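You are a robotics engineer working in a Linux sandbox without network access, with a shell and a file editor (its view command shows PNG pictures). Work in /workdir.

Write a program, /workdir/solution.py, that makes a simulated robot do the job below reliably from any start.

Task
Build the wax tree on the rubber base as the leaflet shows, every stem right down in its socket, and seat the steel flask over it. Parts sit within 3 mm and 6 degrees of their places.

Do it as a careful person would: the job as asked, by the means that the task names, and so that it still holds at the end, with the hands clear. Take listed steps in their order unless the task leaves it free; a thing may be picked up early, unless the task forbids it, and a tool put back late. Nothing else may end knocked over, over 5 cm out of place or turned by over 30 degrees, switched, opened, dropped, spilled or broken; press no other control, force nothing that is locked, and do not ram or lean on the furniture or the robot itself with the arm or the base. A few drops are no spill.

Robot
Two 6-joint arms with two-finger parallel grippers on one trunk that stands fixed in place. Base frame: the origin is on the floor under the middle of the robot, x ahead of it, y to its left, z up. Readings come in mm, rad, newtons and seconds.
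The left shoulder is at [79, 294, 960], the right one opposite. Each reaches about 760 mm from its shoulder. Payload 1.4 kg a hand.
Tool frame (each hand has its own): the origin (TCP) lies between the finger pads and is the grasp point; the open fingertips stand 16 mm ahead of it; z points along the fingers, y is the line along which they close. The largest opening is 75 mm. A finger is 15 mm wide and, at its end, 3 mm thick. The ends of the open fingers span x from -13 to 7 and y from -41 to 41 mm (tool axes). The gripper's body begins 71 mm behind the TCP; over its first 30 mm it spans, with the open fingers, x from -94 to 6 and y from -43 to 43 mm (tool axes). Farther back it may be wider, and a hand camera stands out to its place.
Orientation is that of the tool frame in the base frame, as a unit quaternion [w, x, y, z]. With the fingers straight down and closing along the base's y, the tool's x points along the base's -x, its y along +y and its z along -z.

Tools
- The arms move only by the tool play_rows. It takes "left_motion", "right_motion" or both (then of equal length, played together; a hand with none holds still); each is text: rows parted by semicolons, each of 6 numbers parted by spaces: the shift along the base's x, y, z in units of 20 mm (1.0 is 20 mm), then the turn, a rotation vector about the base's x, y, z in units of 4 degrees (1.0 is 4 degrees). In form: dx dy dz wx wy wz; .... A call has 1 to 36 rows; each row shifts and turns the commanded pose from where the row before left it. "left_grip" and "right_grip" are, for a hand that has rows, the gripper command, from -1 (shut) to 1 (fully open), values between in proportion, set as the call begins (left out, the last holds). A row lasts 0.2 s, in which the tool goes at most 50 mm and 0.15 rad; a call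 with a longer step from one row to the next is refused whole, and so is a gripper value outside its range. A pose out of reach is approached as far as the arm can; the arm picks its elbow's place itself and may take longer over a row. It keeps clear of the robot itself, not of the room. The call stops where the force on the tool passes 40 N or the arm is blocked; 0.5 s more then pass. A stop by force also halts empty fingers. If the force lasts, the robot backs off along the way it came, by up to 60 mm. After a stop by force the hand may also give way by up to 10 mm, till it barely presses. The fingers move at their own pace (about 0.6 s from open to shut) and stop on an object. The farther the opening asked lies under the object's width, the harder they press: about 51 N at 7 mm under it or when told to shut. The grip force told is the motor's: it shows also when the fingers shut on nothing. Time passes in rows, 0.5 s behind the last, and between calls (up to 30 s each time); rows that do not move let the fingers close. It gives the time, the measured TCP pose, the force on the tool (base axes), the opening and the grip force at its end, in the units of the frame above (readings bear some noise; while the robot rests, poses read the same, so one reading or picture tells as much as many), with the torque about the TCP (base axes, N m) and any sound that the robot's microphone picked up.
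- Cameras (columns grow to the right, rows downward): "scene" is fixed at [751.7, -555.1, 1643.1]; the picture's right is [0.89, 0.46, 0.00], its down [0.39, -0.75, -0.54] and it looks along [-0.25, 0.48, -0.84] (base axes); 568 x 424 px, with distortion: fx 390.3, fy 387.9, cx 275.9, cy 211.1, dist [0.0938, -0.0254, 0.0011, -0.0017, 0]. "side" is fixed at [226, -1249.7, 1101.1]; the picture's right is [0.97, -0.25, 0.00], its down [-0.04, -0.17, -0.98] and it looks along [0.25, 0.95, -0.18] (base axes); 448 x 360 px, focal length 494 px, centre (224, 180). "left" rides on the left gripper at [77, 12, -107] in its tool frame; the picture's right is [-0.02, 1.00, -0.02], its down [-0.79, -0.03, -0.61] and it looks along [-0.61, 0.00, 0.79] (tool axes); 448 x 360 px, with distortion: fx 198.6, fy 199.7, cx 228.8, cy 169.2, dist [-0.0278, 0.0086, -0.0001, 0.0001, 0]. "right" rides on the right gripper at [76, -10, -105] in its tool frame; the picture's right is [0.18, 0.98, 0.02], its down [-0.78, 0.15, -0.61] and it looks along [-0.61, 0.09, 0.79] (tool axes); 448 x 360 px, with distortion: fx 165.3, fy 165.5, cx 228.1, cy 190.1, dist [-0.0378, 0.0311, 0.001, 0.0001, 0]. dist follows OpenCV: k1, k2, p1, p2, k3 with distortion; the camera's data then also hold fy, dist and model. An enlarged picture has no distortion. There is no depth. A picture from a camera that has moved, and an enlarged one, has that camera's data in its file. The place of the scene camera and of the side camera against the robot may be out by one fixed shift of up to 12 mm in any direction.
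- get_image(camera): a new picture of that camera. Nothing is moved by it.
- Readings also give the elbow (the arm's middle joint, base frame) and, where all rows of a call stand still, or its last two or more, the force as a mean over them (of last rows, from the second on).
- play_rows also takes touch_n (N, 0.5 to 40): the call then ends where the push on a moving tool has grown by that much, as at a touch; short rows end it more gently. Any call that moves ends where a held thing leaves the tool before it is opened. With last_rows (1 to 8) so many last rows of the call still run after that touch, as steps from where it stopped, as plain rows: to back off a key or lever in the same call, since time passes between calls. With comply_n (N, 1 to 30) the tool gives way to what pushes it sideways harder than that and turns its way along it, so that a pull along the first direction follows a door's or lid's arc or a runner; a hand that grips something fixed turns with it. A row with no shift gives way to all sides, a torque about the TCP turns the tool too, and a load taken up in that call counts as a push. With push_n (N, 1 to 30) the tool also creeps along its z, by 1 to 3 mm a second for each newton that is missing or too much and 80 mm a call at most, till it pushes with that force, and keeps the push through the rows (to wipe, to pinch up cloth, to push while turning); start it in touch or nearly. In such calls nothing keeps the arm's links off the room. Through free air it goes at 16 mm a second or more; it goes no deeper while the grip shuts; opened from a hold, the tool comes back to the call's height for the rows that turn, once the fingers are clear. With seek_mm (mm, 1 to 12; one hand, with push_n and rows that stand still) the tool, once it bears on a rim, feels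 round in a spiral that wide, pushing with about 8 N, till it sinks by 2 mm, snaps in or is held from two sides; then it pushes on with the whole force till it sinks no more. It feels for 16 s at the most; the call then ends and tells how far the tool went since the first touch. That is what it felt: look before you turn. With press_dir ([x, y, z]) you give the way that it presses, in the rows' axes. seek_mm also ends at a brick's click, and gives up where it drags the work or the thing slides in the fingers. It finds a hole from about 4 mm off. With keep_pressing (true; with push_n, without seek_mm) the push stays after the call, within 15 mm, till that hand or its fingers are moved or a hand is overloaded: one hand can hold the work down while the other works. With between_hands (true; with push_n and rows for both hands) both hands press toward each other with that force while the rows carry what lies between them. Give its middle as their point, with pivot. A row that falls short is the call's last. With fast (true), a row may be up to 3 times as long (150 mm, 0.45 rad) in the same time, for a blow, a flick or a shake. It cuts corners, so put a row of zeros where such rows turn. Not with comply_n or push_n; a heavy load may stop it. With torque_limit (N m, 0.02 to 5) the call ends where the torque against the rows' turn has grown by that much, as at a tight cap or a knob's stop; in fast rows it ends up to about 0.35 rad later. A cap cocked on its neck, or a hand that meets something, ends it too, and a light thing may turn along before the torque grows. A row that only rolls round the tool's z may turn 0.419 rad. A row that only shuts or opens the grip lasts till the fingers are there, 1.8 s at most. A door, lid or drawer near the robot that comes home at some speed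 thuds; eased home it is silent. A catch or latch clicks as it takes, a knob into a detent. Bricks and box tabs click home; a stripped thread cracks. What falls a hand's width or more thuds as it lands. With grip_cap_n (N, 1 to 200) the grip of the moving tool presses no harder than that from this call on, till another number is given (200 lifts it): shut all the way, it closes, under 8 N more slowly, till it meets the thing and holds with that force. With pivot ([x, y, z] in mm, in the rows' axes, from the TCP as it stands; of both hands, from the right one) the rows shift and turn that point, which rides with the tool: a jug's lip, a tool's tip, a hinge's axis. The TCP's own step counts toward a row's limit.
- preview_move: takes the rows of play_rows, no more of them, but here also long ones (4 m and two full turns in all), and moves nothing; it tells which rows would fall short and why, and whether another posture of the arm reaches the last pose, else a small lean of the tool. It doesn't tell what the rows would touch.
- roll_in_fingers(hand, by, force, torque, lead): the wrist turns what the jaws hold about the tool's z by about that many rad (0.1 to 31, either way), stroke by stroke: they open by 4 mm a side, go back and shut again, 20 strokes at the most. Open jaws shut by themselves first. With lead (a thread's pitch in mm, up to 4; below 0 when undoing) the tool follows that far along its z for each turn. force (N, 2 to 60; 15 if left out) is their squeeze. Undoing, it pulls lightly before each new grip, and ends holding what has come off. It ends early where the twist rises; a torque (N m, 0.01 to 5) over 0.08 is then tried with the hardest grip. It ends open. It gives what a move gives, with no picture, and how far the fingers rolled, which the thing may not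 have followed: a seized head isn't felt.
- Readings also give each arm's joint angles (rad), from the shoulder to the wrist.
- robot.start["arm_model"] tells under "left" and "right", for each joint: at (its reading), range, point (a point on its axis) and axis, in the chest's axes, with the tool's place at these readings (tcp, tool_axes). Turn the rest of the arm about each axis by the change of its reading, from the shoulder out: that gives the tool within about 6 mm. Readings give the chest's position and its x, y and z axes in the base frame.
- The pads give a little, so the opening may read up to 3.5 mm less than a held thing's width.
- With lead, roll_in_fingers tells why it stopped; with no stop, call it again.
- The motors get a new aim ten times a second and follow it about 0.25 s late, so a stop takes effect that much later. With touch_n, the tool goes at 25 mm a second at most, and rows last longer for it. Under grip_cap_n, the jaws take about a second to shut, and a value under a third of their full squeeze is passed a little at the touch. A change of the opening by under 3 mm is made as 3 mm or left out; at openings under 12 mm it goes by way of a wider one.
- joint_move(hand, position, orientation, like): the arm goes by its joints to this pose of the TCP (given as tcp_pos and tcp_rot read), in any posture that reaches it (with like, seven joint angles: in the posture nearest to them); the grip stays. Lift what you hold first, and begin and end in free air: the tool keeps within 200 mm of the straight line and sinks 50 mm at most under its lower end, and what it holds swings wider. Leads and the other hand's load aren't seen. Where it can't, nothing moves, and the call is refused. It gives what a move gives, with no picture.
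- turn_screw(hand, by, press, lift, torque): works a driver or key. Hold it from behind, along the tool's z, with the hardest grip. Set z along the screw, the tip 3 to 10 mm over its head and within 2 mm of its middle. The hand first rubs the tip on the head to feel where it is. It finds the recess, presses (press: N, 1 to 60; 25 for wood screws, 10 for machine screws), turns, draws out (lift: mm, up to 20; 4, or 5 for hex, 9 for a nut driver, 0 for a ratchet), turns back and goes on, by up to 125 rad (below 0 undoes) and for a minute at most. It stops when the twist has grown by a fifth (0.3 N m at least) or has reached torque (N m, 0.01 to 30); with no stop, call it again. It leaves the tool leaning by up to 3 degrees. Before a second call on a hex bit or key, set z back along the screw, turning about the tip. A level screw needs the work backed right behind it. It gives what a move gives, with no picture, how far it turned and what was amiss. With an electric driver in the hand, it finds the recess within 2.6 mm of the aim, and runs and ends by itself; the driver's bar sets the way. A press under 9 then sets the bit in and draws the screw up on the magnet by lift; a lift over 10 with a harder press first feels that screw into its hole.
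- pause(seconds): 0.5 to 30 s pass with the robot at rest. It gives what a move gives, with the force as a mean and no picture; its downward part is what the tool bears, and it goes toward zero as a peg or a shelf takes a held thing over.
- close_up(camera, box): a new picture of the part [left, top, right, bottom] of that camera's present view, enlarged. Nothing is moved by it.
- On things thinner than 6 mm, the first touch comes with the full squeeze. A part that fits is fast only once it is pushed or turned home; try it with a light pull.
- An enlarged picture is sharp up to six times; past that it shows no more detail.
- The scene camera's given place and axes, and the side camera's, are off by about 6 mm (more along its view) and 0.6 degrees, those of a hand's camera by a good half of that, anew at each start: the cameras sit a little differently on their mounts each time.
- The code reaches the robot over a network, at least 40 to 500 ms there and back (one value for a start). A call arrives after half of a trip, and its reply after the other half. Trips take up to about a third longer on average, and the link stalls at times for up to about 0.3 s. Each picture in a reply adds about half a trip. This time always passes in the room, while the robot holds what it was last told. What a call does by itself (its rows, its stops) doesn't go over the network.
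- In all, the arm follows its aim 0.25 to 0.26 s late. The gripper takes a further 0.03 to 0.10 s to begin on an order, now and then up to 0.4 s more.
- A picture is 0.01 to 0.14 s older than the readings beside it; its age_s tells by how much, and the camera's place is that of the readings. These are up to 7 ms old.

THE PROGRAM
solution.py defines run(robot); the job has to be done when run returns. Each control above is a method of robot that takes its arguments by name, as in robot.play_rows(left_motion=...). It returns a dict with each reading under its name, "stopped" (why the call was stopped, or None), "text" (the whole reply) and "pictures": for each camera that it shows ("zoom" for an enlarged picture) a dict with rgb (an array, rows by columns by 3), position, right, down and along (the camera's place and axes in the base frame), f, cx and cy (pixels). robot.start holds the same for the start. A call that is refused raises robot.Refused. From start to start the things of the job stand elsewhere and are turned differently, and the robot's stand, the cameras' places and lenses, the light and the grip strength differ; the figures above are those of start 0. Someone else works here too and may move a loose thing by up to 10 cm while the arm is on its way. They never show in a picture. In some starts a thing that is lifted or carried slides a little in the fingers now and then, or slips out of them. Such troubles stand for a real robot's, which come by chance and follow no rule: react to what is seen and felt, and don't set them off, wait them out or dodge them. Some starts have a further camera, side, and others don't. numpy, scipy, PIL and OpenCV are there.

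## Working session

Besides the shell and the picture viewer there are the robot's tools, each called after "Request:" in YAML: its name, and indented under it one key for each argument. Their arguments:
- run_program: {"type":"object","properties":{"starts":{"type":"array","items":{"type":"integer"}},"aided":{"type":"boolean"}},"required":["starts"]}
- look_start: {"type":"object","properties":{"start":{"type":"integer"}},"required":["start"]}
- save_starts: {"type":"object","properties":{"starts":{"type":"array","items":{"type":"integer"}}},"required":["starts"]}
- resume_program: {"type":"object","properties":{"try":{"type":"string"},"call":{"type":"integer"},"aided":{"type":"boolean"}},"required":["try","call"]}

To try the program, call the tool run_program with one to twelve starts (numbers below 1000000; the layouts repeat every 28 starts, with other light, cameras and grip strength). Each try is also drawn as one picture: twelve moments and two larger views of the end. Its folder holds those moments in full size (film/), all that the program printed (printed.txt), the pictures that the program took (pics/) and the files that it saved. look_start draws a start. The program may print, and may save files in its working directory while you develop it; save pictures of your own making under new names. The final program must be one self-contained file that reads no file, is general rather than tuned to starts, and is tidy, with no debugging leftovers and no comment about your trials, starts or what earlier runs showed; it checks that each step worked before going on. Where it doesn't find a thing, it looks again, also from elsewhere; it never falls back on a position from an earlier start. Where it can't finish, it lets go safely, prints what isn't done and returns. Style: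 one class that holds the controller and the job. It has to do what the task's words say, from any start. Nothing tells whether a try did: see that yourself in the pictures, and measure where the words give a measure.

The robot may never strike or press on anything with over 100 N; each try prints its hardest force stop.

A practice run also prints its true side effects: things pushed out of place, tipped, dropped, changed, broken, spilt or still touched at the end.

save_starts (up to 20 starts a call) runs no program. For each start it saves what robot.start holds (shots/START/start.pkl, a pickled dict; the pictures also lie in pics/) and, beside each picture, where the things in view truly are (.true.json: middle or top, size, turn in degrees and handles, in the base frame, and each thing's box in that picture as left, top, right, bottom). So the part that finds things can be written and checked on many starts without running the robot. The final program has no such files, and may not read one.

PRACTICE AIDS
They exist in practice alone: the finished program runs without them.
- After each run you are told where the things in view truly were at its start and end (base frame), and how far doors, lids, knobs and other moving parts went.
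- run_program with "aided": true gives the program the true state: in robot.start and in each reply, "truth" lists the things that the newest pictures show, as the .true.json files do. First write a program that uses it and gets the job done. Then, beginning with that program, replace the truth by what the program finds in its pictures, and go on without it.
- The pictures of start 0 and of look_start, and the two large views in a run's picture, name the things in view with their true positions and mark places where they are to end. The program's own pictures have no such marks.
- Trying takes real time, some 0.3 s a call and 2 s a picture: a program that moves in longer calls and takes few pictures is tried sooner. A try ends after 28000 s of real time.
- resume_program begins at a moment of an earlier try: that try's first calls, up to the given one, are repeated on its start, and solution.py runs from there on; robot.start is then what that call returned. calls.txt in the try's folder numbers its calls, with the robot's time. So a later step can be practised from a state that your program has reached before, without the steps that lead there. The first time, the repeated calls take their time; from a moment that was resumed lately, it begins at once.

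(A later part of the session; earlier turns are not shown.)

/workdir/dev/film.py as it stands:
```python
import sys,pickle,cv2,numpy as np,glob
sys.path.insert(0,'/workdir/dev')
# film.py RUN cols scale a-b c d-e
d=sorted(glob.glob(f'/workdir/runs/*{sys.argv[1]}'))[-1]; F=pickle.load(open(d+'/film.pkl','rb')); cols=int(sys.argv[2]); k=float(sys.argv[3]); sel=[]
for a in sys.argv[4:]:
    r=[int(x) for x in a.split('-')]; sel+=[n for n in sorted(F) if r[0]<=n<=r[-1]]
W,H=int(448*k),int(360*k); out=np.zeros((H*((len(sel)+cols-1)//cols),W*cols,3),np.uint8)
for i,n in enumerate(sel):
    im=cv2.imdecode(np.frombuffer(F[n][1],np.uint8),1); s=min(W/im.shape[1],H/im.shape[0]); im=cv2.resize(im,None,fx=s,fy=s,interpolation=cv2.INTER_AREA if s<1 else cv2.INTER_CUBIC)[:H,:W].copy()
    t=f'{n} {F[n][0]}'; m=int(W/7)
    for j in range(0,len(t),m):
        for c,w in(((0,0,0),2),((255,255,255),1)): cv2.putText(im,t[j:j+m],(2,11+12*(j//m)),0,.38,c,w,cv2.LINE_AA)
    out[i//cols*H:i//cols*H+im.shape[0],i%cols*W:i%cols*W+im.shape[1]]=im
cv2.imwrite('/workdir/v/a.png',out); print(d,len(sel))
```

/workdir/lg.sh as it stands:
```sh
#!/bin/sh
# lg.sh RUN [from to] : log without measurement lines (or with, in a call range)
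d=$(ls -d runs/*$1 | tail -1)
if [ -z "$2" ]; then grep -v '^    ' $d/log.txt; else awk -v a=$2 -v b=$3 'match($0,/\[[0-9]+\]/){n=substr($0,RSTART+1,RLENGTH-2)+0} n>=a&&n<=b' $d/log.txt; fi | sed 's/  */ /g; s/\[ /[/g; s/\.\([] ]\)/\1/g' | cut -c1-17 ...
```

Request:
run_program:
  starts: [93,94,92,98,100,103,104,105,106,107,110,111]

```text
start 93: the program ran to its end; ended at 3054 s after 1361 calls; force stops 0; side effects: none; picture: runs/050_start93/film.png
truly, at the start (base frame, mm): rubber sprue base middle [408.0, -81.0, 742.0], turned -163.0 degrees; square wax sprue middle [592.0, -281.0, 800.0], turned 135.0 degrees; wax sprue hub middle [310.0, 22.0, 748.0], turned 128.0 degrees; signet ring pattern middle [613.0, -122.0, 735.0], turned -115.0 degrees; signet ring pattern middle [324.0, -254.0, 735.0], turned 20.0 degrees; signet ring pattern middle [403.0, 230.0, 735.0], turned 60.0 degrees; signet ring pattern middle [609.0, -48.0, 735.0], turned -91.0 degrees; wax sprue hub middle [528.0, -187.0, 748.0], turned 103.0 degrees; wide band pattern middle [479.0, 68.0, 756.0], turned -10.0 degrees; wide band pattern middle [484.0, 112.0, 756.0], turned -130.0 degrees; wide band pattern middle [427.0, 75.0, 756.0], turned -84.0 degrees; wide band pattern middle [422.0, 31.0, 756.0], turned -11.0 degrees; wax sprue hub middle [359.0, -326.0, 748.0], turned 102.0 degrees; solitaire pattern middle [433.0, 118.0, 756.0], turned 109.0 degrees; solitaire pattern middle [490.0, 156.0, 756.0], turned 53.0 degrees; solitaire pattern middle [438.0, 162.0, 756.0], turned -34.0 degrees
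truly, at the end (base frame, mm): rubber sprue base middle [358.0, -122.0, 742.0], turned 148.0 degrees; square wax sprue middle [358.0, -122.0, 798.0], turned 147.0 degrees; wax sprue hub middle [358.0, -122.0, 804.0], turned -33.0 degrees; signet ring pattern middle [370.0, -102.0, 775.0], turned 58.0 degrees; signet ring pattern middle [346.0, -141.0, 775.0], turned 58.0 degrees; signet ring pattern middle [338.0, -110.0, 775.0], turned 148.0 degrees; signet ring pattern middle [377.0, -134.0, 775.0], turned -32.0 degrees; wax sprue hub middle [358.0, -122.0, 770.0], turned 58.0 degrees; wide band pattern middle [370.0, -103.0, 808.0], turned -123.0 degrees; wide band pattern middle [340.0, -110.0, 808.0], turned 147.0 degrees; wide band pattern middle [346.0, -140.0, 808.0], turned -123.0 degrees; wide band pattern middle [376.0, -133.0, 808.0], turned -33.0 degrees; wax sprue hub middle [502.0, -68.0, 745.0], turned 149.0 degrees; solitaire pattern middle [432.0, 117.0, 756.0], turned 109.0 degrees; solitaire pattern middle [489.0, 153.0, 756.0], turned 53.0 degrees; solitaire pattern middle [438.0, 160.0, 756.0], turned -35.0 degrees
Not done (no headway). Not in place: flask, hub, solitaire, solitaire, solitaire, solitaire.
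seated 11 calls 1361 time 4431 wait 3875

start 94: the program ran to its end; ended at 3200 s after 1309 calls; force stops 0; side effects: none; picture: runs/050_start94/film.png
truly, at the start (base frame, mm): rubber sprue base middle [414.0, 42.0, 753.0], turned 84.0 degrees; square wax sprue middle [563.0, -114.0, 811.0], turned -132.0 degrees; wax sprue hub middle [689.0, 25.0, 759.0], turned -104.0 degrees; signet ring pattern middle [634.0, -31.0, 746.0], turned -143.0 degrees; signet ring pattern middle [410.0, 212.0, 746.0], turned -81.0 degrees; signet ring pattern middle [386.0, -84.0, 746.0], turned -171.0 degrees; signet ring pattern middle [562.0, 11.0, 746.0], turned -163.0 degrees; wax sprue hub middle [386.0, -321.0, 759.0], turned -96.0 degrees; wide band pattern middle [544.0, 298.0, 767.0], turned -47.0 degrees; wide band pattern middle [534.0, 256.0, 767.0], turned -140.0 degrees; wide band pattern middle [584.0, 243.0, 767.0], turned 57.0 degrees; wide band pattern middle [513.0, 170.0, 767.0], turned 83.0 degrees; wax sprue hub middle [356.0, -196.0, 759.0], turned -130.0 degrees; solitaire pattern middle [523.0, 213.0, 768.0], turned -101.0 degrees; solitaire pattern middle [595.0, 286.0, 768.0], turned 141.0 degrees; solitaire pattern middle [574.0, 200.0, 768.0], turned 9.0 degrees
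truly, at the end (base frame, mm): rubber sprue base middle [381.0, -2.0, 753.0], turned 62.0 degrees; square wax sprue middle [381.0, -2.0, 809.0], turned -28.0 degrees; wax sprue hub middle [381.0, -2.0, 849.0], turned -118.0 degrees; signet ring pattern middle [401.0, -13.0, 786.0], turned 152.0 degrees; signet ring pattern middle [391.0, 18.0, 786.0], turned 62.0 degrees; signet ring pattern middle [370.0, -22.0, 786.0], turned 62.0 degrees; signet ring pattern middle [361.0, 8.0, 786.0], turned 152.0 degrees; wax sprue hub middle [381.0, -2.0, 815.0], turned -28.0 degrees; wide band pattern middle [362.0, 8.0, 819.0], turned -28.0 degrees; wide band pattern middle [391.0, 17.0, 819.0], turned -118.0 degrees; wide band pattern middle [400.0, -13.0, 819.0], turned -28.0 degrees; wide band pattern middle [370.0, -21.0, 819.0], turned 62.0 degrees; wax sprue hub middle [381.0, -2.0, 781.0], turned -118.0 degrees; solitaire pattern middle [361.0, 8.0, 853.0], turned -28.0 degrees; solitaire pattern middle [370.0, -22.0, 853.0], turned 62.0 degrees; solitaire pattern middle [391.0, 17.0, 853.0], turned 62.0 degrees
The tree is built and the flask is seated.
seated 17 calls 1309 time 5399 wait 4663

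start 92: the program ran to its end; ended at 2188 s after 1035 calls; force stops 0; side effects: none; picture: runs/050_start92/film.png
truly, at the start (base frame, mm): rubber sprue base middle [401.0, -113.0, 748.0], turned -24.0 degrees; square wax sprue middle [441.0, -312.0, 805.0], turned 134.0 degrees; wax sprue hub middle [496.0, -392.0, 754.0], turned -97.0 degrees; signet ring pattern middle [348.0, 31.0, 740.0], turned 113.0 degrees; signet ring pattern middle [471.0, 276.0, 740.0], turned -98.0 degrees; signet ring pattern middle [314.0, 192.0, 740.0], turned 40.0 degrees; signet ring pattern middle [613.0, 217.0, 740.0], turned -82.0 degrees; wax sprue hub middle [286.0, -228.0, 754.0], turned -90.0 degrees; wide band pattern middle [514.0, 164.0, 762.0], turned -140.0 degrees; wide band pattern middle [552.0, 28.0, 762.0], turned 26.0 degrees; wide band pattern middle [505.0, 77.0, 762.0], turned 130.0 degrees; wide band pattern middle [561.0, 115.0, 762.0], turned 10.0 degrees; wax sprue hub middle [545.0, -89.0, 754.0], turned 45.0 degrees; solitaire pattern middle [566.0, 159.0, 762.0], turned -66.0 degrees; solitaire pattern middle [501.0, 33.0, 762.0], turned 74.0 degrees; solitaire pattern middle [557.0, 71.0, 762.0], turned 96.0 degrees
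truly, at the end (base frame, mm): rubber sprue base middle [348.0, -53.0, 748.0], turned -46.0 degrees; square wax sprue middle [348.0, -53.0, 803.0], turned -136.0 degrees; wax sprue hub middle [348.0, -53.0, 844.0], turned 44.0 degrees; signet ring pattern middle [332.0, -36.0, 781.0], turned 134.0 degrees; signet ring pattern middle [331.0, -69.0, 781.0], turned 44.0 degrees; signet ring pattern middle [364.0, -37.0, 781.0], turned 44.0 degrees; signet ring pattern middle [364.0, -69.0, 781.0], turned -46.0 degrees; wax sprue hub middle [348.0, -53.0, 776.0], turned -46.0 degrees; wide band pattern middle [333.0, -37.0, 813.0], turned 134.0 degrees; wide band pattern middle [363.0, -68.0, 813.0], turned -46.0 degrees; wide band pattern middle [363.0, -38.0, 813.0], turned -136.0 degrees; wide band pattern middle [332.0, -68.0, 813.0], turned -136.0 degrees; wax sprue hub middle [348.0, -53.0, 810.0], turned 44.0 degrees; solitaire pattern middle [364.0, -37.0, 848.0], turned 44.0 degrees; solitaire pattern middle [363.0, -69.0, 848.0], turned -46.0 degrees; solitaire pattern middle [332.0, -68.0, 848.0], turned 44.0 degrees
The tree is built and the flask is seated.
seated 17 calls 1035 time 3970 wait 3129

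start 98: the program ran to its end; ended at 2232 s after 1014 calls; force stops 0; side effects: none; picture: runs/050_start98/film.png
truly, at the start (base frame, mm): rubber sprue base middle [421.0, -40.0, 759.0], turned -54.0 degrees; square wax sprue middle [563.0, -212.0, 816.0], turned 125.0 degrees; wax sprue hub middle [264.0, -212.0, 765.0], turned -144.0 degrees; signet ring pattern middle [261.0, 90.0, 751.0], turned 47.0 degrees; signet ring pattern middle [587.0, 80.0, 751.0], turned 165.0 degrees; signet ring pattern middle [258.0, 22.0, 751.0], turned 24.0 degrees; signet ring pattern middle [566.0, 295.0, 751.0], turned 70.0 degrees; wax sprue hub middle [510.0, -160.0, 765.0], turned 178.0 degrees; wide band pattern middle [504.0, 202.0, 773.0], turned -84.0 degrees; wide band pattern middle [505.0, 158.0, 773.0], turned 168.0 degrees; wide band pattern middle [506.0, 114.0, 773.0], turned -157.0 degrees; wide band pattern middle [454.0, 113.0, 773.0], turned -31.0 degrees; wax sprue hub middle [440.0, -203.0, 765.0], turned -101.0 degrees; solitaire pattern middle [503.0, 246.0, 773.0], turned 36.0 degrees; solitaire pattern middle [451.0, 245.0, 773.0], turned 76.0 degrees; solitaire pattern middle [452.0, 201.0, 773.0], turned -70.0 degrees
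truly, at the end (base frame, mm): rubber sprue base middle [348.0, -13.0, 759.0], turned -47.0 degrees; square wax sprue middle [348.0, -13.0, 814.0], turned -136.0 degrees; wax sprue hub middle [348.0, -13.0, 855.0], turned 134.0 degrees; signet ring pattern middle [332.0, 3.0, 792.0], turned 134.0 degrees; signet ring pattern middle [332.0, -29.0, 792.0], turned 44.0 degrees; signet ring pattern middle [364.0, 3.0, 792.0], turned -136.0 degrees; signet ring pattern middle [364.0, -29.0, 792.0], turned -46.0 degrees; wax sprue hub middle [348.0, -13.0, 787.0], turned -136.0 degrees; wide band pattern middle [333.0, 3.0, 824.0], turned -46.0 degrees; wide band pattern middle [332.0, -28.0, 824.0], turned 44.0 degrees; wide band pattern middle [363.0, -29.0, 824.0], turned 134.0 degrees; wide band pattern middle [364.0, 2.0, 824.0], turned 44.0 degrees; wax sprue hub middle [348.0, -13.0, 821.0], turned -46.0 degrees; solitaire pattern middle [363.0, -29.0, 859.0], turned -46.0 degrees; solitaire pattern middle [333.0, 3.0, 859.0], turned -46.0 degrees; solitaire pattern middle [332.0, -28.0, 859.0], turned -136.0 degrees
The tree is built and the flask is seated.
seated 17 calls 1014 time 3776 wait 3212

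start 100: the program ran to its end; ended at 2546 s after 1119 calls; force stops 0; side effects: none; picture: runs/050_start100/film.png
truly, at the start (base frame, mm): rubber sprue base middle [471.0, 42.0, 742.0], turned 23.0 degrees; square wax sprue middle [570.0, -167.0, 800.0], turned 103.0 degrees; wax sprue hub middle [554.0, -69.0, 748.0], turned -113.0 degrees; signet ring pattern middle [664.0, 279.0, 735.0], turned -61.0 degrees; signet ring pattern middle [418.0, 377.0, 735.0], turned 91.0 degrees; signet ring pattern middle [355.0, 271.0, 735.0], turned -42.0 degrees; signet ring pattern middle [381.0, 169.0, 735.0], turned -75.0 degrees; wax sprue hub middle [312.0, 59.0, 748.0], turned 99.0 degrees; wide band pattern middle [593.0, 262.0, 756.0], turned -81.0 degrees; wide band pattern middle [528.0, 241.0, 756.0], turned -165.0 degrees; wide band pattern middle [543.0, 140.0, 756.0], turned -98.0 degrees; wide band pattern middle [560.0, 181.0, 756.0], turned -55.0 degrees; wax sprue hub middle [466.0, -133.0, 748.0], turned 107.0 degrees; solitaire pattern middle [495.0, 159.0, 756.0], turned -137.0 degrees; solitaire pattern middle [512.0, 200.0, 756.0], turned -175.0 degrees; solitaire pattern middle [545.0, 282.0, 756.0], turned -38.0 degrees
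truly, at the end (base frame, mm): rubber sprue base middle [406.0, 24.0, 742.0], turned 44.0 degrees; square wax sprue middle [406.0, 24.0, 798.0], turned 134.0 degrees; wax sprue hub middle [406.0, 24.0, 770.0], turned -136.0 degrees; signet ring pattern middle [422.0, 8.0, 775.0], turned -46.0 degrees; signet ring pattern middle [390.0, 9.0, 775.0], turned 44.0 degrees; signet ring pattern middle [391.0, 41.0, 775.0], turned 134.0 degrees; signet ring pattern middle [423.0, 40.0, 775.0], turned 44.0 degrees; wax sprue hub middle [406.0, 24.0, 804.0], turned 44.0 degrees; wide band pattern middle [391.0, 40.0, 808.0], turned 134.0 degrees; wide band pattern middle [391.0, 9.0, 808.0], turned 44.0 degrees; wide band pattern middle [421.0, 9.0, 808.0], turned -46.0 degrees; wide band pattern middle [422.0, 40.0, 808.0], turned 44.0 degrees; wax sprue hub middle [406.0, 24.0, 838.0], turned 134.0 degrees; solitaire pattern middle [391.0, 40.0, 842.0], turned 134.0 degrees; solitaire pattern middle [390.0, 9.0, 842.0], turned 44.0 degrees; solitaire pattern middle [422.0, 8.0, 842.0], turned -46.0 degrees
The tree is built and the flask is seated.
seated 17 calls 1119 time 4292 wait 3492

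start 103: the program did not end by itself; ended at 65 s after 93 calls; force stops 0; side effects: none; picture: runs/050_start103/film.png
truly, at the start (base frame, mm): rubber sprue base middle [416.0, 64.0, 757.0], turned 19.0 degrees; square wax sprue middle [615.0, -127.0, 814.0], turned -158.0 degrees; wax sprue hub middle [382.0, -66.0, 763.0], turned -7.0 degrees; signet ring pattern middle [654.0, 125.0, 749.0], turned 58.0 degrees; signet ring pattern middle [573.0, 134.0, 749.0], turned 146.0 degrees; signet ring pattern middle [599.0, 289.0, 749.0], turned 125.0 degrees; signet ring pattern middle [269.0, -75.0, 749.0], turned -100.0 degrees; wax sprue hub middle [371.0, -267.0, 763.0], turned 57.0 degrees; wide band pattern middle [454.0, 319.0, 770.0], turned -67.0 degrees; wide band pattern middle [473.0, 219.0, 770.0], turned 69.0 degrees; wide band pattern middle [424.0, 237.0, 770.0], turned 34.0 degrees; wide band pattern middle [488.0, 260.0, 770.0], turned -157.0 degrees; wax sprue hub middle [534.0, -178.0, 763.0], turned 92.0 degrees; solitaire pattern middle [503.0, 302.0, 771.0], turned 25.0 degrees; solitaire pattern middle [458.0, 178.0, 771.0], turned 142.0 degrees; solitaire pattern middle [409.0, 195.0, 771.0], turned 18.0 degrees
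truly, at the end (base frame, mm): rubber sprue base middle [416.0, 64.0, 757.0], turned 19.0 degrees; square wax sprue middle [615.0, -127.0, 814.0], turned -158.0 degrees; wax sprue hub middle [382.0, -66.0, 763.0], turned -7.0 degrees; signet ring pattern middle [654.0, 125.0, 749.0], turned 58.0 degrees; signet ring pattern middle [573.0, 134.0, 749.0], turned 146.0 degrees; signet ring pattern middle [599.0, 289.0, 749.0], turned 125.0 degrees; signet ring pattern middle [269.0, -75.0, 749.0], turned -100.0 degrees; wax sprue hub middle [371.0, -267.0, 763.0], turned 57.0 degrees; wide band pattern middle [454.0, 319.0, 770.0], turned -67.0 degrees; wide band pattern middle [473.0, 219.0, 770.0], turned 69.0 degrees; wide band pattern middle [424.0, 237.0, 770.0], turned 34.0 degrees; wide band pattern middle [488.0, 260.0, 770.0], turned -157.0 degrees; wax sprue hub middle [534.0, -178.0, 763.0], turned 92.0 degrees; solitaire pattern middle [503.0, 302.0, 771.0], turned 25.0 degrees; solitaire pattern middle [458.0, 178.0, 771.0], turned 142.0 degrees; solitaire pattern middle [409.0, 195.0, 771.0], turned 18.0 degrees

start 104: the program ran to its end; ended at 2616 s after 1143 calls; force stops 0; side effects: none; picture: runs/050_start104/film.png
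truly, at the start (base frame, mm): rubber sprue base middle [406.0, 52.0, 743.0], turned 137.0 degrees; square wax sprue middle [597.0, -95.0, 801.0], turned -81.0 degrees; wax sprue hub middle [441.0, -133.0, 749.0], turned -78.0 degrees; signet ring pattern middle [248.0, 332.0, 736.0], turned -115.0 degrees; signet ring pattern middle [314.0, -67.0, 736.0], turned 92.0 degrees; signet ring pattern middle [586.0, 186.0, 736.0], turned -49.0 degrees; signet ring pattern middle [519.0, -123.0, 736.0], turned 104.0 degrees; wax sprue hub middle [461.0, -51.0, 749.0], turned -49.0 degrees; wide band pattern middle [380.0, 276.0, 757.0], turned -1.0 degrees; wide band pattern middle [431.0, 284.0, 757.0], turned 145.0 degrees; wide band pattern middle [425.0, 327.0, 757.0], turned 16.0 degrees; wide band pattern middle [393.0, 189.0, 757.0], turned 164.0 degrees; wax sprue hub middle [370.0, -170.0, 749.0], turned -174.0 degrees; solitaire pattern middle [386.0, 233.0, 758.0], turned 79.0 degrees; solitaire pattern middle [374.0, 320.0, 758.0], turned -92.0 degrees; solitaire pattern middle [438.0, 240.0, 758.0], turned -1.0 degrees
truly, at the end (base frame, mm): rubber sprue base middle [406.0, 50.0, 743.0], turned 135.0 degrees; square wax sprue middle [406.0, 50.0, 799.0], turned -45.0 degrees; wax sprue hub middle [406.0, 50.0, 839.0], turned -45.0 degrees; signet ring pattern middle [390.0, 34.0, 776.0], turned -135.0 degrees; signet ring pattern middle [422.0, 34.0, 776.0], turned -45.0 degrees; signet ring pattern middle [390.0, 67.0, 776.0], turned 135.0 degrees; signet ring pattern middle [422.0, 66.0, 776.0], turned -135.0 degrees; wax sprue hub middle [406.0, 50.0, 805.0], turned -45.0 degrees; wide band pattern middle [391.0, 66.0, 809.0], turned -45.0 degrees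; wide band pattern middle [390.0, 35.0, 809.0], turned -135.0 degrees; wide band pattern middle [421.0, 66.0, 809.0], turned 45.0 degrees; wide band pattern middle [421.0, 35.0, 809.0], turned 135.0 degrees; wax sprue hub middle [406.0, 50.0, 771.0], turned -135.0 degrees; solitaire pattern middle [390.0, 66.0, 843.0], turned -45.0 degrees; solitaire pattern middle [422.0, 66.0, 843.0], turned -135.0 degrees; solitaire pattern middle [390.0, 35.0, 843.0], turned -135.0 degrees
The tree is built and the flask is seated.
seated 17 calls 1143 time 4577 wait 3893

start 105: the program ran to its end; ended at 2873 s after 1261 calls; force stops 0; side effects: none; picture: runs/050_start105/film.png
truly, at the start (base frame, mm): rubber sprue base middle [473.0, 59.0, 743.0], turned -34.0 degrees; square wax sprue middle [476.0, -87.0, 800.0], turned -115.0 degrees; wax sprue hub middle [478.0, 256.0, 749.0], turned 155.0 degrees; signet ring pattern middle [425.0, 201.0, 736.0], turned -84.0 degrees; signet ring pattern middle [515.0, 478.0, 736.0], turned 11.0 degrees; signet ring pattern middle [269.0, 104.0, 736.0], turned 148.0 degrees; signet ring pattern middle [479.0, 307.0, 736.0], turned 100.0 degrees; wax sprue hub middle [302.0, -194.0, 749.0], turned 109.0 degrees; wide band pattern middle [308.0, 361.0, 757.0], turned -177.0 degrees; wide band pattern middle [372.0, 337.0, 757.0], turned 104.0 degrees; wide band pattern middle [357.0, 379.0, 757.0], turned -85.0 degrees; wide band pattern middle [338.0, 278.0, 757.0], turned 155.0 degrees; wax sprue hub middle [351.0, -116.0, 749.0], turned -131.0 degrees; solitaire pattern middle [354.0, 237.0, 757.0], turned -9.0 degrees; solitaire pattern middle [323.0, 319.0, 757.0], turned -126.0 degrees; solitaire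 pattern middle [387.0, 296.0, 757.0], turned 6.0 degrees
truly, at the end (base frame, mm): rubber sprue base middle [351.0, 35.0, 743.0], turned -47.0 degrees; square wax sprue middle [351.0, 35.0, 799.0], turned -137.0 degrees; wax sprue hub middle [351.0, 35.0, 771.0], turned -46.0 degrees; signet ring pattern middle [367.0, 19.0, 776.0], turned -46.0 degrees; signet ring pattern middle [368.0, 51.0, 776.0], turned 44.0 degrees; signet ring pattern middle [335.0, 19.0, 776.0], turned 44.0 degrees; signet ring pattern middle [336.0, 51.0, 776.0], turned 134.0 degrees; wax sprue hub middle [351.0, 35.0, 805.0], turned 133.0 degrees; wide band pattern middle [336.0, 51.0, 809.0], turned 133.0 degrees; wide band pattern middle [335.0, 20.0, 809.0], turned 43.0 degrees; wide band pattern middle [366.0, 19.0, 809.0], turned 133.0 degrees; wide band pattern middle [367.0, 50.0, 809.0], turned -137.0 degrees; wax sprue hub middle [393.0, -75.0, 746.0], turned 180.0 degrees; solitaire pattern middle [354.0, 235.0, 757.0], turned -9.0 degrees; solitaire pattern middle [324.0, 317.0, 757.0], turned -125.0 degrees; solitaire pattern middle [387.0, 294.0, 757.0], turned 7.0 degrees
Not done (the right hand does not get round the hub). Not in place: flask, hub, solitaire, solitaire, solitaire, solitaire.
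KeyError: 'gave up'
seated 11 calls 1261 time 4251 wait 3531

start 106: the program ran to its end; ended at 2892 s after 1276 calls; force stops 0; side effects: none; picture: runs/050_start106/film.png
truly, at the start (base frame, mm): rubber sprue base middle [537.0, 75.0, 742.0], turned -84.0 degrees; square wax sprue middle [596.0, -150.0, 799.0], turned 101.0 degrees; wax sprue hub middle [456.0, -279.0, 748.0], turned -75.0 degrees; signet ring pattern middle [397.0, -81.0, 734.0], turned 43.0 degrees; signet ring pattern middle [442.0, 28.0, 734.0], turned -52.0 degrees; signet ring pattern middle [358.0, 368.0, 734.0], turned -27.0 degrees; signet ring pattern middle [377.0, 81.0, 734.0], turned 10.0 degrees; wax sprue hub middle [489.0, -126.0, 748.0], turned 82.0 degrees; wide band pattern middle [499.0, 313.0, 755.0], turned 128.0 degrees; wide band pattern middle [506.0, 270.0, 755.0], turned 14.0 degrees; wide band pattern middle [573.0, 192.0, 755.0], turned -129.0 degrees; wide band pattern middle [522.0, 183.0, 755.0], turned 91.0 degrees; wax sprue hub middle [430.0, -164.0, 748.0], turned -41.0 degrees; solitaire pattern middle [550.0, 322.0, 756.0], turned 114.0 degrees; solitaire pattern middle [557.0, 279.0, 756.0], turned -44.0 degrees; solitaire pattern middle [565.0, 235.0, 756.0], turned -108.0 degrees
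truly, at the end (base frame, mm): rubber sprue base middle [339.0, 178.0, 742.0], turned 121.0 degrees; square wax sprue middle [340.0, 178.0, 797.0], turned 121.0 degrees; wax sprue hub middle [341.0, 178.0, 838.0], turned -59.0 degrees; signet ring pattern middle [320.0, 166.0, 775.0], turned 31.0 degrees; signet ring pattern middle [328.0, 197.0, 775.0], turned 121.0 degrees; signet ring pattern middle [352.0, 158.0, 775.0], turned -59.0 degrees; signet ring pattern middle [359.0, 189.0, 775.0], turned 31.0 degrees; wax sprue hub middle [340.0, 178.0, 770.0], turned 121.0 degrees; wide band pattern middle [329.0, 196.0, 807.0], turned 121.0 degrees; wide band pattern middle [359.0, 189.0, 807.0], turned 31.0 degrees; wide band pattern middle [351.0, 159.0, 807.0], turned 121.0 degrees; wide band pattern middle [322.0, 166.0, 807.0], turned 31.0 degrees; wax sprue hub middle [340.0, 178.0, 804.0], turned 31.0 degrees; solitaire pattern middle [321.0, 166.0, 842.0], turned 31.0 degrees; solitaire pattern middle [360.0, 189.0, 842.0], turned 31.0 degrees; solitaire pattern middle [329.0, 197.0, 842.0], turned -59.0 degrees
The tree is built and the flask is seated.
seated 17 calls 1276 time 5365 wait 4260

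start 107: the program ran to its end; ended at 2377 s after 1099 calls; force stops 0; side effects: none; picture: runs/050_start107/film.png
truly, at the start (base frame, mm): rubber sprue base middle [426.0, -1.0, 755.0], turned 150.0 degrees; square wax sprue middle [467.0, -95.0, 812.0], turned 3.0 degrees; wax sprue hub middle [433.0, -342.0, 761.0], turned -168.0 degrees; signet ring pattern middle [294.0, 45.0, 747.0], turned 13.0 degrees; signet ring pattern middle [600.0, 168.0, 747.0], turned 15.0 degrees; signet ring pattern middle [589.0, 101.0, 747.0], turned 75.0 degrees; signet ring pattern middle [407.0, 419.0, 747.0], turned 47.0 degrees; wax sprue hub middle [407.0, -198.0, 761.0], turned 60.0 degrees; wide band pattern middle [486.0, 343.0, 768.0], turned -112.0 degrees; wide band pattern middle [539.0, 212.0, 768.0], turned -31.0 degrees; wide band pattern middle [487.0, 255.0, 768.0], turned -129.0 degrees; wide band pattern middle [487.0, 211.0, 768.0], turned 38.0 degrees; wax sprue hub middle [559.0, -2.0, 761.0], turned -142.0 degrees; solitaire pattern middle [538.0, 344.0, 769.0], turned 41.0 degrees; solitaire pattern middle [538.0, 300.0, 769.0], turned -99.0 degrees; solitaire pattern middle [539.0, 256.0, 769.0], turned -110.0 degrees
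truly, at the end (base frame, mm): rubber sprue base middle [369.0, 49.0, 755.0], turned 139.0 degrees; square wax sprue middle [369.0, 49.0, 810.0], turned 49.0 degrees; wax sprue hub middle [369.0, 49.0, 816.0], turned -131.0 degrees; signet ring pattern middle [384.0, 66.0, 787.0], turned -131.0 degrees; signet ring pattern middle [387.0, 34.0, 787.0], turned -41.0 degrees; signet ring pattern middle [352.0, 64.0, 787.0], turned 139.0 degrees; signet ring pattern middle [355.0, 32.0, 787.0], turned 49.0 degrees; wax sprue hub middle [370.0, 49.0, 783.0], turned 139.0 degrees; wide band pattern middle [355.0, 33.0, 820.0], turned 49.0 degrees; wide band pattern middle [386.0, 35.0, 820.0], turned -41.0 degrees; wide band pattern middle [353.0, 63.0, 820.0], turned 139.0 degrees; wide band pattern middle [383.0, 66.0, 820.0], turned 49.0 degrees; wax sprue hub middle [369.0, 49.0, 850.0], turned -131.0 degrees; solitaire pattern middle [355.0, 32.0, 854.0], turned -131.0 degrees; solitaire pattern middle [384.0, 66.0, 854.0], turned -131.0 degrees; solitaire pattern middle [386.0, 35.0, 854.0], turned 139.0 degrees
The tree is built and the flask is seated.
seated 17 calls 1099 time 4173 wait 3516

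start 110: the program did not end by itself; ended at 114 s after 99 calls; force stops 0; side effects: none; picture: runs/050_start110/film.png
truly, at the start (base frame, mm): rubber sprue base middle [442.0, -29.0, 753.0], turned 97.0 degrees; square wax sprue middle [462.0, -168.0, 810.0], turned 80.0 degrees; wax sprue hub middle [414.0, 75.0, 759.0], turned 180.0 degrees; signet ring pattern middle [582.0, 100.0, 746.0], turned -13.0 degrees; signet ring pattern middle [606.0, 196.0, 746.0], turned 46.0 degrees; signet ring pattern middle [361.0, 167.0, 746.0], turned 56.0 degrees; signet ring pattern middle [284.0, -154.0, 746.0], turned 114.0 degrees; wax sprue hub middle [279.0, -46.0, 759.0], turned 158.0 degrees; wide band pattern middle [449.0, 217.0, 767.0], turned -88.0 degrees; wide band pattern middle [499.0, 231.0, 767.0], turned -164.0 degrees; wide band pattern middle [437.0, 259.0, 767.0], turned -122.0 degrees; wide band pattern middle [461.0, 174.0, 767.0], turned 177.0 degrees; wax sprue hub middle [345.0, -206.0, 759.0], turned -157.0 degrees; solitaire pattern middle [474.0, 316.0, 767.0], turned 163.0 degrees; solitaire pattern middle [487.0, 273.0, 767.0], turned 83.0 degrees; solitaire pattern middle [425.0, 301.0, 767.0], turned 130.0 degrees
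truly, at the end (base frame, mm): rubber sprue base middle [442.0, -29.0, 753.0], turned 97.0 degrees; square wax sprue middle [462.0, -168.0, 810.0], turned 80.0 degrees; wax sprue hub middle [414.0, 75.0, 759.0], turned 180.0 degrees; signet ring pattern middle [582.0, 100.0, 746.0], turned -13.0 degrees; signet ring pattern middle [606.0, 196.0, 746.0], turned 46.0 degrees; signet ring pattern middle [361.0, 167.0, 746.0], turned 56.0 degrees; signet ring pattern middle [284.0, -154.0, 746.0], turned 114.0 degrees; wax sprue hub middle [279.0, -46.0, 759.0], turned 158.0 degrees; wide band pattern middle [449.0, 217.0, 767.0], turned -88.0 degrees; wide band pattern middle [499.0, 231.0, 767.0], turned -164.0 degrees; wide band pattern middle [437.0, 259.0, 767.0], turned -122.0 degrees; wide band pattern middle [461.0, 174.0, 767.0], turned 177.0 degrees; wax sprue hub middle [345.0, -206.0, 759.0], turned -157.0 degrees; solitaire pattern middle [474.0, 316.0, 767.0], turned 163.0 degrees; solitaire pattern middle [487.0, 273.0, 767.0], turned 83.0 degrees; solitaire pattern middle [425.0, 301.0, 767.0], turned 130.0 degrees

start 111: the program ran to its end; ended at 2316 s after 1014 calls; force stops 0; side effects: none; picture: runs/050_start111/film.png
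truly, at the start (base frame, mm): rubber sprue base middle [472.0, -73.0, 755.0], turned -81.0 degrees; square wax sprue middle [527.0, -272.0, 812.0], turned 75.0 degrees; wax sprue hub middle [366.0, -151.0, 761.0], turned -56.0 degrees; signet ring pattern middle [346.0, 201.0, 747.0], turned 47.0 degrees; signet ring pattern middle [622.0, 239.0, 747.0], turned -1.0 degrees; signet ring pattern middle [481.0, 247.0, 747.0], turned -156.0 degrees; signet ring pattern middle [351.0, -60.0, 747.0], turned -154.0 degrees; wax sprue hub middle [368.0, -361.0, 761.0], turned 39.0 degrees; wide band pattern middle [505.0, 178.0, 768.0], turned 134.0 degrees; wide band pattern middle [477.0, 80.0, 768.0], turned 152.0 degrees; wide band pattern middle [539.0, 50.0, 768.0], turned 124.0 degrees; wide band pattern middle [527.0, 93.0, 768.0], turned -43.0 degrees; wax sprue hub middle [473.0, -165.0, 761.0], turned 10.0 degrees; solitaire pattern middle [455.0, 165.0, 769.0], turned 76.0 degrees; solitaire pattern middle [516.0, 135.0, 769.0], turned -13.0 degrees; solitaire pattern middle [488.0, 37.0, 769.0], turned 21.0 degrees
truly, at the end (base frame, mm): rubber sprue base middle [327.0, 31.0, 755.0], turned -46.0 degrees; square wax sprue middle [327.0, 31.0, 810.0], turned 134.0 degrees; wax sprue hub middle [327.0, 31.0, 850.0], turned -47.0 degrees; signet ring pattern middle [343.0, 14.0, 787.0], turned -46.0 degrees; signet ring pattern middle [311.0, 15.0, 787.0], turned -136.0 degrees; signet ring pattern middle [311.0, 47.0, 787.0], turned 134.0 degrees; signet ring pattern middle [344.0, 46.0, 787.0], turned -136.0 degrees; wax sprue hub middle [327.0, 31.0, 817.0], turned 44.0 degrees; wide band pattern middle [312.0, 47.0, 820.0], turned 134.0 degrees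; wide band pattern middle [343.0, 46.0, 820.0], turned -136.0 degrees; wide band pattern middle [342.0, 15.0, 820.0], turned 134.0 degrees; wide band pattern middle [311.0, 16.0, 820.0], turned -136.0 degrees; wax sprue hub middle [327.0, 31.0, 783.0], turned 44.0 degrees; solitaire pattern middle [312.0, 47.0, 855.0], turned 133.0 degrees; solitaire pattern middle [311.0, 16.0, 855.0], turned -137.0 degrees; solitaire pattern middle [342.0, 15.0, 855.0], turned -47.0 degrees
The tree is built and the flask is seated.
seated 17 calls 1014 time 3997 wait 3376
```

```bash
cd /workdir; for r in 103 110; do ls -la runs/050_start$r | head -20; tail -3 runs/050_start$r/calls.txt | cut -c1-250; tail -5 runs/050_start$r/printed.txt; tail -8 runs/050_start$r/log.txt | cut -c1-200; done
```

```text
total 1272
drwxr-xr-x   5 agent agent    4096 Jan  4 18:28 .
drwxr-xr-x 245 agent agent   12288 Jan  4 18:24 ..
-rw-r--r--   1 agent agent    1748 Jan  1  1970 calls.txt
drwxr-xr-x   2 agent agent    4096 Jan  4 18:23 ck
drwxr-xr-x   2 agent agent    4096 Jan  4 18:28 film
-rw-r--r--   1 agent agent 1113643 Jan  1  1970 film.png
-rw-r--r--   1 agent agent    6100 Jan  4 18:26 log.txt
drwxr-xr-x   2 agent agent    4096 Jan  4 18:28 pics
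-rw-r--r--   1 agent agent       0 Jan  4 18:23 printed.txt
-rw-r--r--   1 agent agent  144803 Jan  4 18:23 solution.py
91 64.2 s close_up
92 64.3 s close_up
93 64.6 s close_up
  bearings left 5 5
  bearings right False 0
      [88] left base q0.98 n720 s0/0 m3 [ 1.8 -1.2  3.  -0.  -0.1  0.3]
      [89] left sprue q0.85 n251 s0/0 m2 [ 1.5 -2.  -0.2  0.1  0.  -0.6]
      [90] left solita q0.84 n231 s0/0 m1 [ 0.2  0.4  0.7 -0.1 -0.3  0. ]
      [91] left wide b q0.91 n107 s0/0 m2 [-0.2  0.2  0.2 -0.5  0.  -0.1]
      [92] left signet q0.85 n179 s16/16 m1 [-0.9 -2.3  1.6  0.4 -0.1  0.3]
  bearings left 5 5
total 1328
drwxr-xr-x   5 agent agent    4096 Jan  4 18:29 .
drwxr-xr-x 245 agent agent   12288 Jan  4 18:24 ..
-rw-r--r--   1 agent agent    1884 Jan  1  1970 calls.txt
drwxr-xr-x   2 agent agent    4096 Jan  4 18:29 ck
drwxr-xr-x   2 agent agent    4096 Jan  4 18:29 film
-rw-r--r--   1 agent agent 1171216 Jan  1  1970 film.png
-rw-r--r--   1 agent agent    6599 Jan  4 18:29 log.txt
drwxr-xr-x   2 agent agent    4096 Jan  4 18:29 pics
-rw-r--r--   1 agent agent       0 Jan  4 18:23 printed.txt
-rw-r--r--   1 agent agent  144803 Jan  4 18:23 solution.py
97 108.0 s play_rows
98 113.2 s play_rows
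99 113.4 s close_up
      [95] right solita q0.78 n98 s0/0 m6 [-2.3  1.  -1.8 -0.1 -0.1  0.1]
  bearings right 5 5
missing [] unsure []
  ck [97]
      [99] right base q1.00 n613 s0/0 m1 [ 2.9  2.4  0.2  0.  -0.5 -0.2]
  hole 0.511917596356234 -6.441893564640113
      [99] right base q1.00 n628 s0/0 m0 [-0.   0.1  0.1 -0.  -0.   0.4]
  ck [99]
```

```bash
cd /workdir && for r in 93 94 92 98 100 104 105 106 107 111; do echo "== $r"; grep "TROUBLE\|!!" runs/050_start$r/log.txt | cut -c1-130 | head -9; done
```

```text
== 93
[623] !! ["right joints allow a turn about the tool's z of: [1.222, -2.793]", 'heard: thud', 'stopped in row 16 (right hand): the 
TROUBLE [624] the right arm was stopped: stopped in row 16 (right hand): the held thing left the tool; the commanded pose is now t
== 94
TROUBLE [219] the hub is not where it was
TROUBLE [560] the signet ring is not where it was
TROUBLE [582] the signet ring is not where it was
TROUBLE [1254] no hand could take the flask
== 92
TROUBLE [462] the signet ring is not where it was
== 98
== 100
== 104
TROUBLE [280] the right arm does not reach that far
TROUBLE [704] the wide band sits badly
== 105
[126] !! ["left joints allow a turn about the tool's z of: [0.698, -3.491]", 'stopped in row 7 (left hand): the held thing left th
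TROUBLE [127] the left arm was stopped: stopped in row 7 (left hand): the held thing left the tool; the commanded pose is now the 
[230] !! ["right joints allow a turn about the tool's z of: [0.524, -3.665]", 'heard: thud', 'stopped in row 10 (right hand): the 
TROUBLE [231] the right arm was stopped: stopped in row 10 (right hand): the held thing left the tool; the commanded pose is now t
TROUBLE [558] the signet ring is not where it was
[585] !! ["left joints allow a turn about the tool's z of: [3.142, -0.873]", 'heard: thud', 'stopped in row 30 (left hand): the he
TROUBLE [586] the left arm was stopped: stopped in row 30 (left hand): the held thing left the tool; the commanded pose is now the
TROUBLE [936] the right hand does not get round the hub
TROUBLE [946] the right hand does not get round the hub
== 106
TROUBLE [416] the signet ring is not where it was
[545] !! ["left joints allow a turn about the tool's z of: [2.793, -1.396]", 'stopped in row 9 (left hand): the held thing left th
TROUBLE [546] the left arm was stopped: stopped in row 9 (left hand): the held thing left the tool; the commanded pose is now the 
== 107
TROUBLE [188] the hub is not where it was
== 111
```

```bash
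cd /workdir && ./lg.sh 050_start93 612 720 | grep -v "^ \[" | cut -c1-130 | head -30; echo ...;  ./lg.sh 050_start93 860 1361 | grep "PICK\|SET\|direct\|costs\|ASIDE\|TROUBLE\|in hand" | cut -c1-110 | head -42
```

```text
 dock [614] 0.0 [0.3 -2.6 0.1] [1 0 1] F [-0 -0 1]
 dock [617] 0.0 [0.3 -0.8 0.6] [-0 0 0] F [0 -0 1]
 closed 15.8 10.6
 in hand [1.1 -0 1.7 0.1 0.3 -0 ]
 ck [621]
 direct 6.5 passing inf relay inf
INSERT hub right [0 -0 1]
[623] !! ["right joints allow a turn about the tool's z of: [1.222, -2.793]", 'heard: thud', 'stopped in row 16 (right hand): the 
TROUBLE [624] the right arm was stopped: stopped in row 16 (right hand): the held thing left the tool; the commanded pose is now t
 ck [624]
SEARCH hub
 bearings left 1 1
costs [10 70] [10]
PICK hub [308 17 746] right 16.1 [-0.5 -0 -0.9 15.8 -0 34.5] pitch 60
 turn 3.75 0 3.75 1.11
 dock [643] 0 [0.8 4.8 -33.8] [-0 1 0] F [1 -1 2]
 dock [646] 0.0 [2.4 1.5 -0 ] [0 0 1] F [0 -0 1]
 dock [649] 0.0 [1.2 0.7 -0.5] [0 0 0] F [2 -1 1]
 closed 15.8 8.6
 in hand [2.5 -0.1 1.1 -0.6 0.3 -0.2]
 ck [653]
 direct 8.2 passing inf relay inf
INSERT hub right [0 -0 1]
 fit [659] [0.9 -0.1 92.3] [-0.6 -0.9 -0.7] F [-0 -1 2] lag [1 -0.2 0.6]
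 fit [662] [0.3 0.6 72.7] [0.5 0.1 -2 ] F [0 -0 1] lag [0.6 -0.5 0.3]
 fit [665] [-0.2 0.3 65.1] [0.7 0.2 -0.6] F [0 0 2] lag [0.4 -0.4 1 ]
 fit [668] [0.1 0.1 44.3] [0.1 -0.4 1 ] F [0 0 1] lag [0.4 0.2 0.6]
 fit [671] [-0.4 0 22 ] [-0.2 0.3 0.9] F [-1 0 1] lag [0.4 0.4 2.3]
 fit [674] [-0.7 -0.7 0.2] [0.4 -0.4 0.4] F [1 1 2] lag [0.5 0.2 1.9]
 fit [677] [-0.7 -0.2 0.2] [0.2 -0.1 -1.4] F [-0 1 5] lag [-1.8 1.3 -1.5]
...
costs [68] [68]
PICK hub [446 -405 743] right 22.0 [0.9 -0 -0.4 -25.5 0 27.1] pitch 41
 in hand [-1.7 -0.1 1.7 -0.3 -0.6 0 ]
 direct inf passing inf relay 39.5
SET hub [410.01 -50.01 750.28] right
costs [72] [72]
PICK hub [420 -62 743] right 22.0 [0.9 -0 -0.4 -25.9 -0 26.4] pitch 41
 in hand [1.5 0.1 0.9 0.5 0.2 0.7]
 direct inf passing inf relay 33.2
SET hub [410.01 -50.01 750.15] right
costs [77] [77]
PICK hub [415 -65 743] right 22.0 [0.9 -0 -0.4 -25.9 -0 26.4] pitch 41
 in hand [1 0.3 1.7 1.5 0.6 1 ]
 direct inf passing inf relay 32.9
SET hub [410.01 -50.01 750 ] right
costs [73] [73]
PICK hub [416 -63 743] right 22.0 [0.9 -0 -0.4 -25.9 -0 26.4] pitch 40
 in hand [1.9 0.2 2.9 1.5 -0.1 0.4]
 direct inf passing inf relay 34.2
SET hub [410.01 -50.01 749.93] right
costs [73] [73]
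PICK hub [416 -63 743] right 22.0 [0.9 -0 -0.4 -25.9 -0 26.4] pitch 40
 in hand [2.6 0.2 2.4 1.4 -0.2 1.1]
 direct inf passing inf relay 34.5
SET hub [410.01 -50.01 749.91] right
costs [73] [73]
PICK hub [416 -64 743] right 22.0 [0.9 -0 -0.4 -25.9 -0 26.4] pitch 40
 in hand [1.7 0.1 3 0.5 0.1 0.2]
 direct inf passing inf relay 34.3
SET hub [410.01 -50.01 749.88] right
costs [73] [73]
PICK hub [415 -63 743] right 22.0 [0.9 -0 -0.4 -25.9 -0 26.4] pitch 40
 in hand [2 0.3 2.8 1.7 0.1 0.5]
 direct inf passing inf relay 34.4
SET hub [410.01 -50.01 749.85] right
costs [75] [75]
PICK hub [414 -64 743] right 22.0 [0.9 -0 -0.4 -25.9 -0 26.4] pitch 40
 in hand [2.9 0.2 1.9 1.1 -0.2 0.3]
 direct inf passing inf relay 34.6
SET hub [410.01 -50.01 749.82] right
costs [77] [77]
PICK hub [413 -64 743] right 16.1 [0.9 -0 -0.3 -26.7 0 19.1] pitch 44
```

```bash
cd /workdir && ./lg.sh 050_start105 925 1030 | grep -v "^ \[" | cut -c1-120 | head -44
```

```text
 ck [926]
costs [19] [19]
PICK hub [344 -98 743] right 16.1 [-0.9 -0 -0.3 28.7 0 23.1] pitch 46
 turn 3.52 0 3.52 0.72
 dock [933] 0 [1.4 -4.8 -34 ] [1 0 -0] F [-1 0 1]
 dock [936] 0.0 [-1.1 4.5 -12.1] [-1 -1 1] F [4 -3 9]
TROUBLE [936] the right hand does not get round the hub
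 ck [936]
costs [26] [26]
PICK hub [344 -98 744] right 16.1 [-0.9 -0 -0.3 28.7 0 23.1] pitch 46
 turn 3.68 0 3.68 0.7
 dock [943] 0 [3.2 0.2 -38.2] [0 0 -1] F [-2 -0 0]
 dock [946] 0.0 [-0.5 -0.7 -13 ] [-1 0 2] F [-0 -7 12]
TROUBLE [946] the right hand does not get round the hub
 ck [946]
costs [36] [36]
PICK hub [344 -98 744] right 16.1 [-0.9 -0 -0.3 28.7 0 23.1] pitch 46
 turn 3.69 0 3.69 0.7
 dock [953] 0 [3 -1.1 -35.8] [1 0 -1] F [-0 0 -0]
 dock [956] 0.0 [-0.4 -0.2 -12.8] [-0 -0 1] F [0 -6 11]
TROUBLE [956] the right hand does not get round the hub
 ck [956]
costs [44] [44]
PICK hub [344 -98 744] right 16.1 [-0.9 -0 -0.3 28.7 0 23.1] pitch 46
 turn 3.65 0 3.65 0.68
 dock [968] 0 [3.1 -3.8 -34 ] [1 0 -0] F [-0 0 1]
 dock [971] 0.0 [-0.6 3.2 -12 ] [-1 -0 1] F [4 -4 10]
TROUBLE [971] the right hand does not get round the hub
 ck [971]
costs [56] [56]
PICK hub [344 -98 744] right 16.1 [-0.9 -0 -0.3 28.7 0 23.1] pitch 46
 turn 3.65 0 3.65 0.72
 dock [978] 0 [3.4 0.4 -36.4] [0 0 -1] F [-1 0 -0]
 dock [981] 0.0 [0.1 -1.6 -12.6] [-0 0 1] F [2 -4 11]
TROUBLE [981] the right hand does not get round the hub
 ck [981]
costs [66] [66]
PICK hub [344 -98 744] right 16.1 [-0.9 -0 -0.3 28.7 0 23.1] pitch 46
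 turn 3.69 0 3.69 0.71
 dock [989] 0 [3.4 -0.5 -37 ] [0 0 -1] F [-1 0 -0]
 dock [992] 0.0 [-0.5 -0.1 -13 ] [-0 -0 1] F [1 -6 10]
TROUBLE [992] the right hand does not get round the hub
 ck [992]
costs [68] [68]
```

```bash
cd /workdir && python3 dev/film.py 050_start105 4 1 932-936 945-946 955-956; ./lg.sh 050_start105 926 947 | cut -c1-120;  ./lg.sh 050_start105 992 1300 | grep "PICK\|SET\|direct\|ASIDE\|TROUBLE\|in hand" | cut -c1-110 | head -30
```

```text
/workdir/runs/050_start105 8
 [926] left hub q0.95 n347 s0/0 m2 [-1.1 0.1 -2.8 0.1 -0 -0.5]
 [926] left finger q0.95 n104 s0/0 m1 [1.2 1 -2.2 -0 0.3 -0.1]
 ck [926]
costs [19] [19]
PICK hub [344 -98 743] right 16.1 [-0.9 -0 -0.3 28.7 0 23.1] pitch 46
 turn 3.52 0 3.52 0.72
 [932] right hub q0.85 n351 s0/0 m4 [-1.2 2.6 -0.1 0.3 -0.2 0.8]
 [933] left hub q0.93 n227 s0/0 m1 [-1.7 0.6 -2.7 -0 0.1 -0.8]
 [933] left finger q0.89 n147 s0/0 m3 [3 0.8 3.3 -0.4 1.4 -1.9]
 dock [933] 0 [1.4 -4.8 -34 ] [1 0 -0] F [-1 0 1]
 [935] right hub q0.95 n377 s0/0 m5 [-0.4 0.1 -2.1 -0.1 0.3 -1.1]
 [936] left hub q0.95 n233 s0/0 m1 [0.4 0.2 -2 -0 -0.3 0.2]
 [936] left finger q0.74 n157 s0/0 m3 [-4.3 -1.2 -1.4 0.5 -0.9 -2.2]
 dock [936] 0.0 [-1.1 4.5 -12.1] [-1 -1 1] F [4 -3 9]
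TROUBLE [936] the right hand does not get round the hub
 ck [936]
costs [26] [26]
PICK hub [344 -98 744] right 16.1 [-0.9 -0 -0.3 28.7 0 23.1] pitch 46
 turn 3.68 0 3.68 0.7
 [942] right hub q0.92 n384 s0/0 m1 [-0.4 0.8 -0.6 0.1 -0.1 -0.4]
 [943] left hub q0.93 n230 s0/0 m1 [0.5 0.3 -2.2 -0 -0.3 0.1]
 [943] left finger q0.83 n120 s0/0 m2 [3.9 0.9 1.7 0.1 0.1 -1.6]
 dock [943] 0 [3.2 0.2 -38.2] [0 0 -1] F [-2 -0 0]
 [945] right hub q0.92 n396 s0/0 m1 [0.3 -0.1 -1 0 0.1 -0.3]
 [946] left hub q0.96 n234 s0/0 m0 [0.5 0.2 -1.7 0 -0.2 0.1]
 [946] left finger q0.86 n159 s0/0 m3 [-3.8 -1.2 -1.6 0.8 -1.7 -1.9]
 dock [946] 0.0 [-0.5 -0.7 -13 ] [-1 0 2] F [-0 -7 12]
TROUBLE [946] the right hand does not get round the hub
 ck [946]
costs [36] [36]
PICK hub [344 -98 744] right 16.1 [-0.9 -0 -0.3 28.7 0 23.1] pitch 46
 turn 3.69 0 3.69 0.7
TROUBLE [992] the right hand does not get round the hub
PICK hub [344 -98 744] right 16.1 [-0.9 -0 -0.3 28.7 0 23.1] pitch 46
TROUBLE [1010] the right hand does not get round the hub
PICK hub [344 -98 744] right 16.1 [-0.9 -0 -0.3 28.7 0 23.1] pitch 46
TROUBLE [1021] the right hand does not get round the hub
PICK hub [344 -98 744] right 22.0 [0.9 -0 -0.4 -25.9 -0 26.4] pitch 42
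 in hand [1.3 -0.3 1.8 -1.5 0.5 -1.8]
 direct inf passing inf relay 62.2
SET hub [410.02 -45.01 750.99] right
PICK hub [408 -61 742] right 22.0 [0.9 -0 -0.4 -25.9 -0 26.4] pitch 42
 in hand [0.3 0 1.9 -0.6 -0.1 0 ]
 direct inf passing inf relay 61.5
SET hub [410.02 -45.01 751.05] right
PICK hub [403 -61 743] right 22.0 [0.9 -0 -0.4 -25.9 -0 26.4] pitch 42
 in hand [1.9 -0.1 1.9 -1 -0.4 -0.8]
 direct inf passing inf relay 45.9
SET hub [300.02 -75.01 751.16] right
PICK hub [293 -92 743] right 16.1 [-0.9 -0 -0.3 28.7 0 23.1] pitch 46
TROUBLE [1125] the right hand does not get round the hub
PICK hub [293 -91 743] right 16.1 [-0.9 -0 -0.3 28.7 0 23.1] pitch 46
TROUBLE [1140] the right hand does not get round the hub
PICK hub [293 -92 743] right 16.1 [-0.9 -0 -0.3 28.7 0 23.1] pitch 46
TROUBLE [1150] the right hand does not get round the hub
PICK hub [293 -92 743] right 16.1 [-0.9 -0 -0.3 28.7 0 23.1] pitch 46
TROUBLE [1161] the right hand does not get round the hub
PICK hub [293 -92 743] right 16.1 [-0.9 -0 -0.3 28.7 0 23.1] pitch 46
TROUBLE [1176] the right hand does not get round the hub
PICK hub [293 -92 743] right 16.1 [-0.9 -0 -0.3 28.7 0 23.1] pitch 46
TROUBLE [1187] the right hand does not get round the hub
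PICK hub [293 -91 743] right 16.1 [-0.9 -0 -0.3 28.7 0 23.1] pitch 46
```

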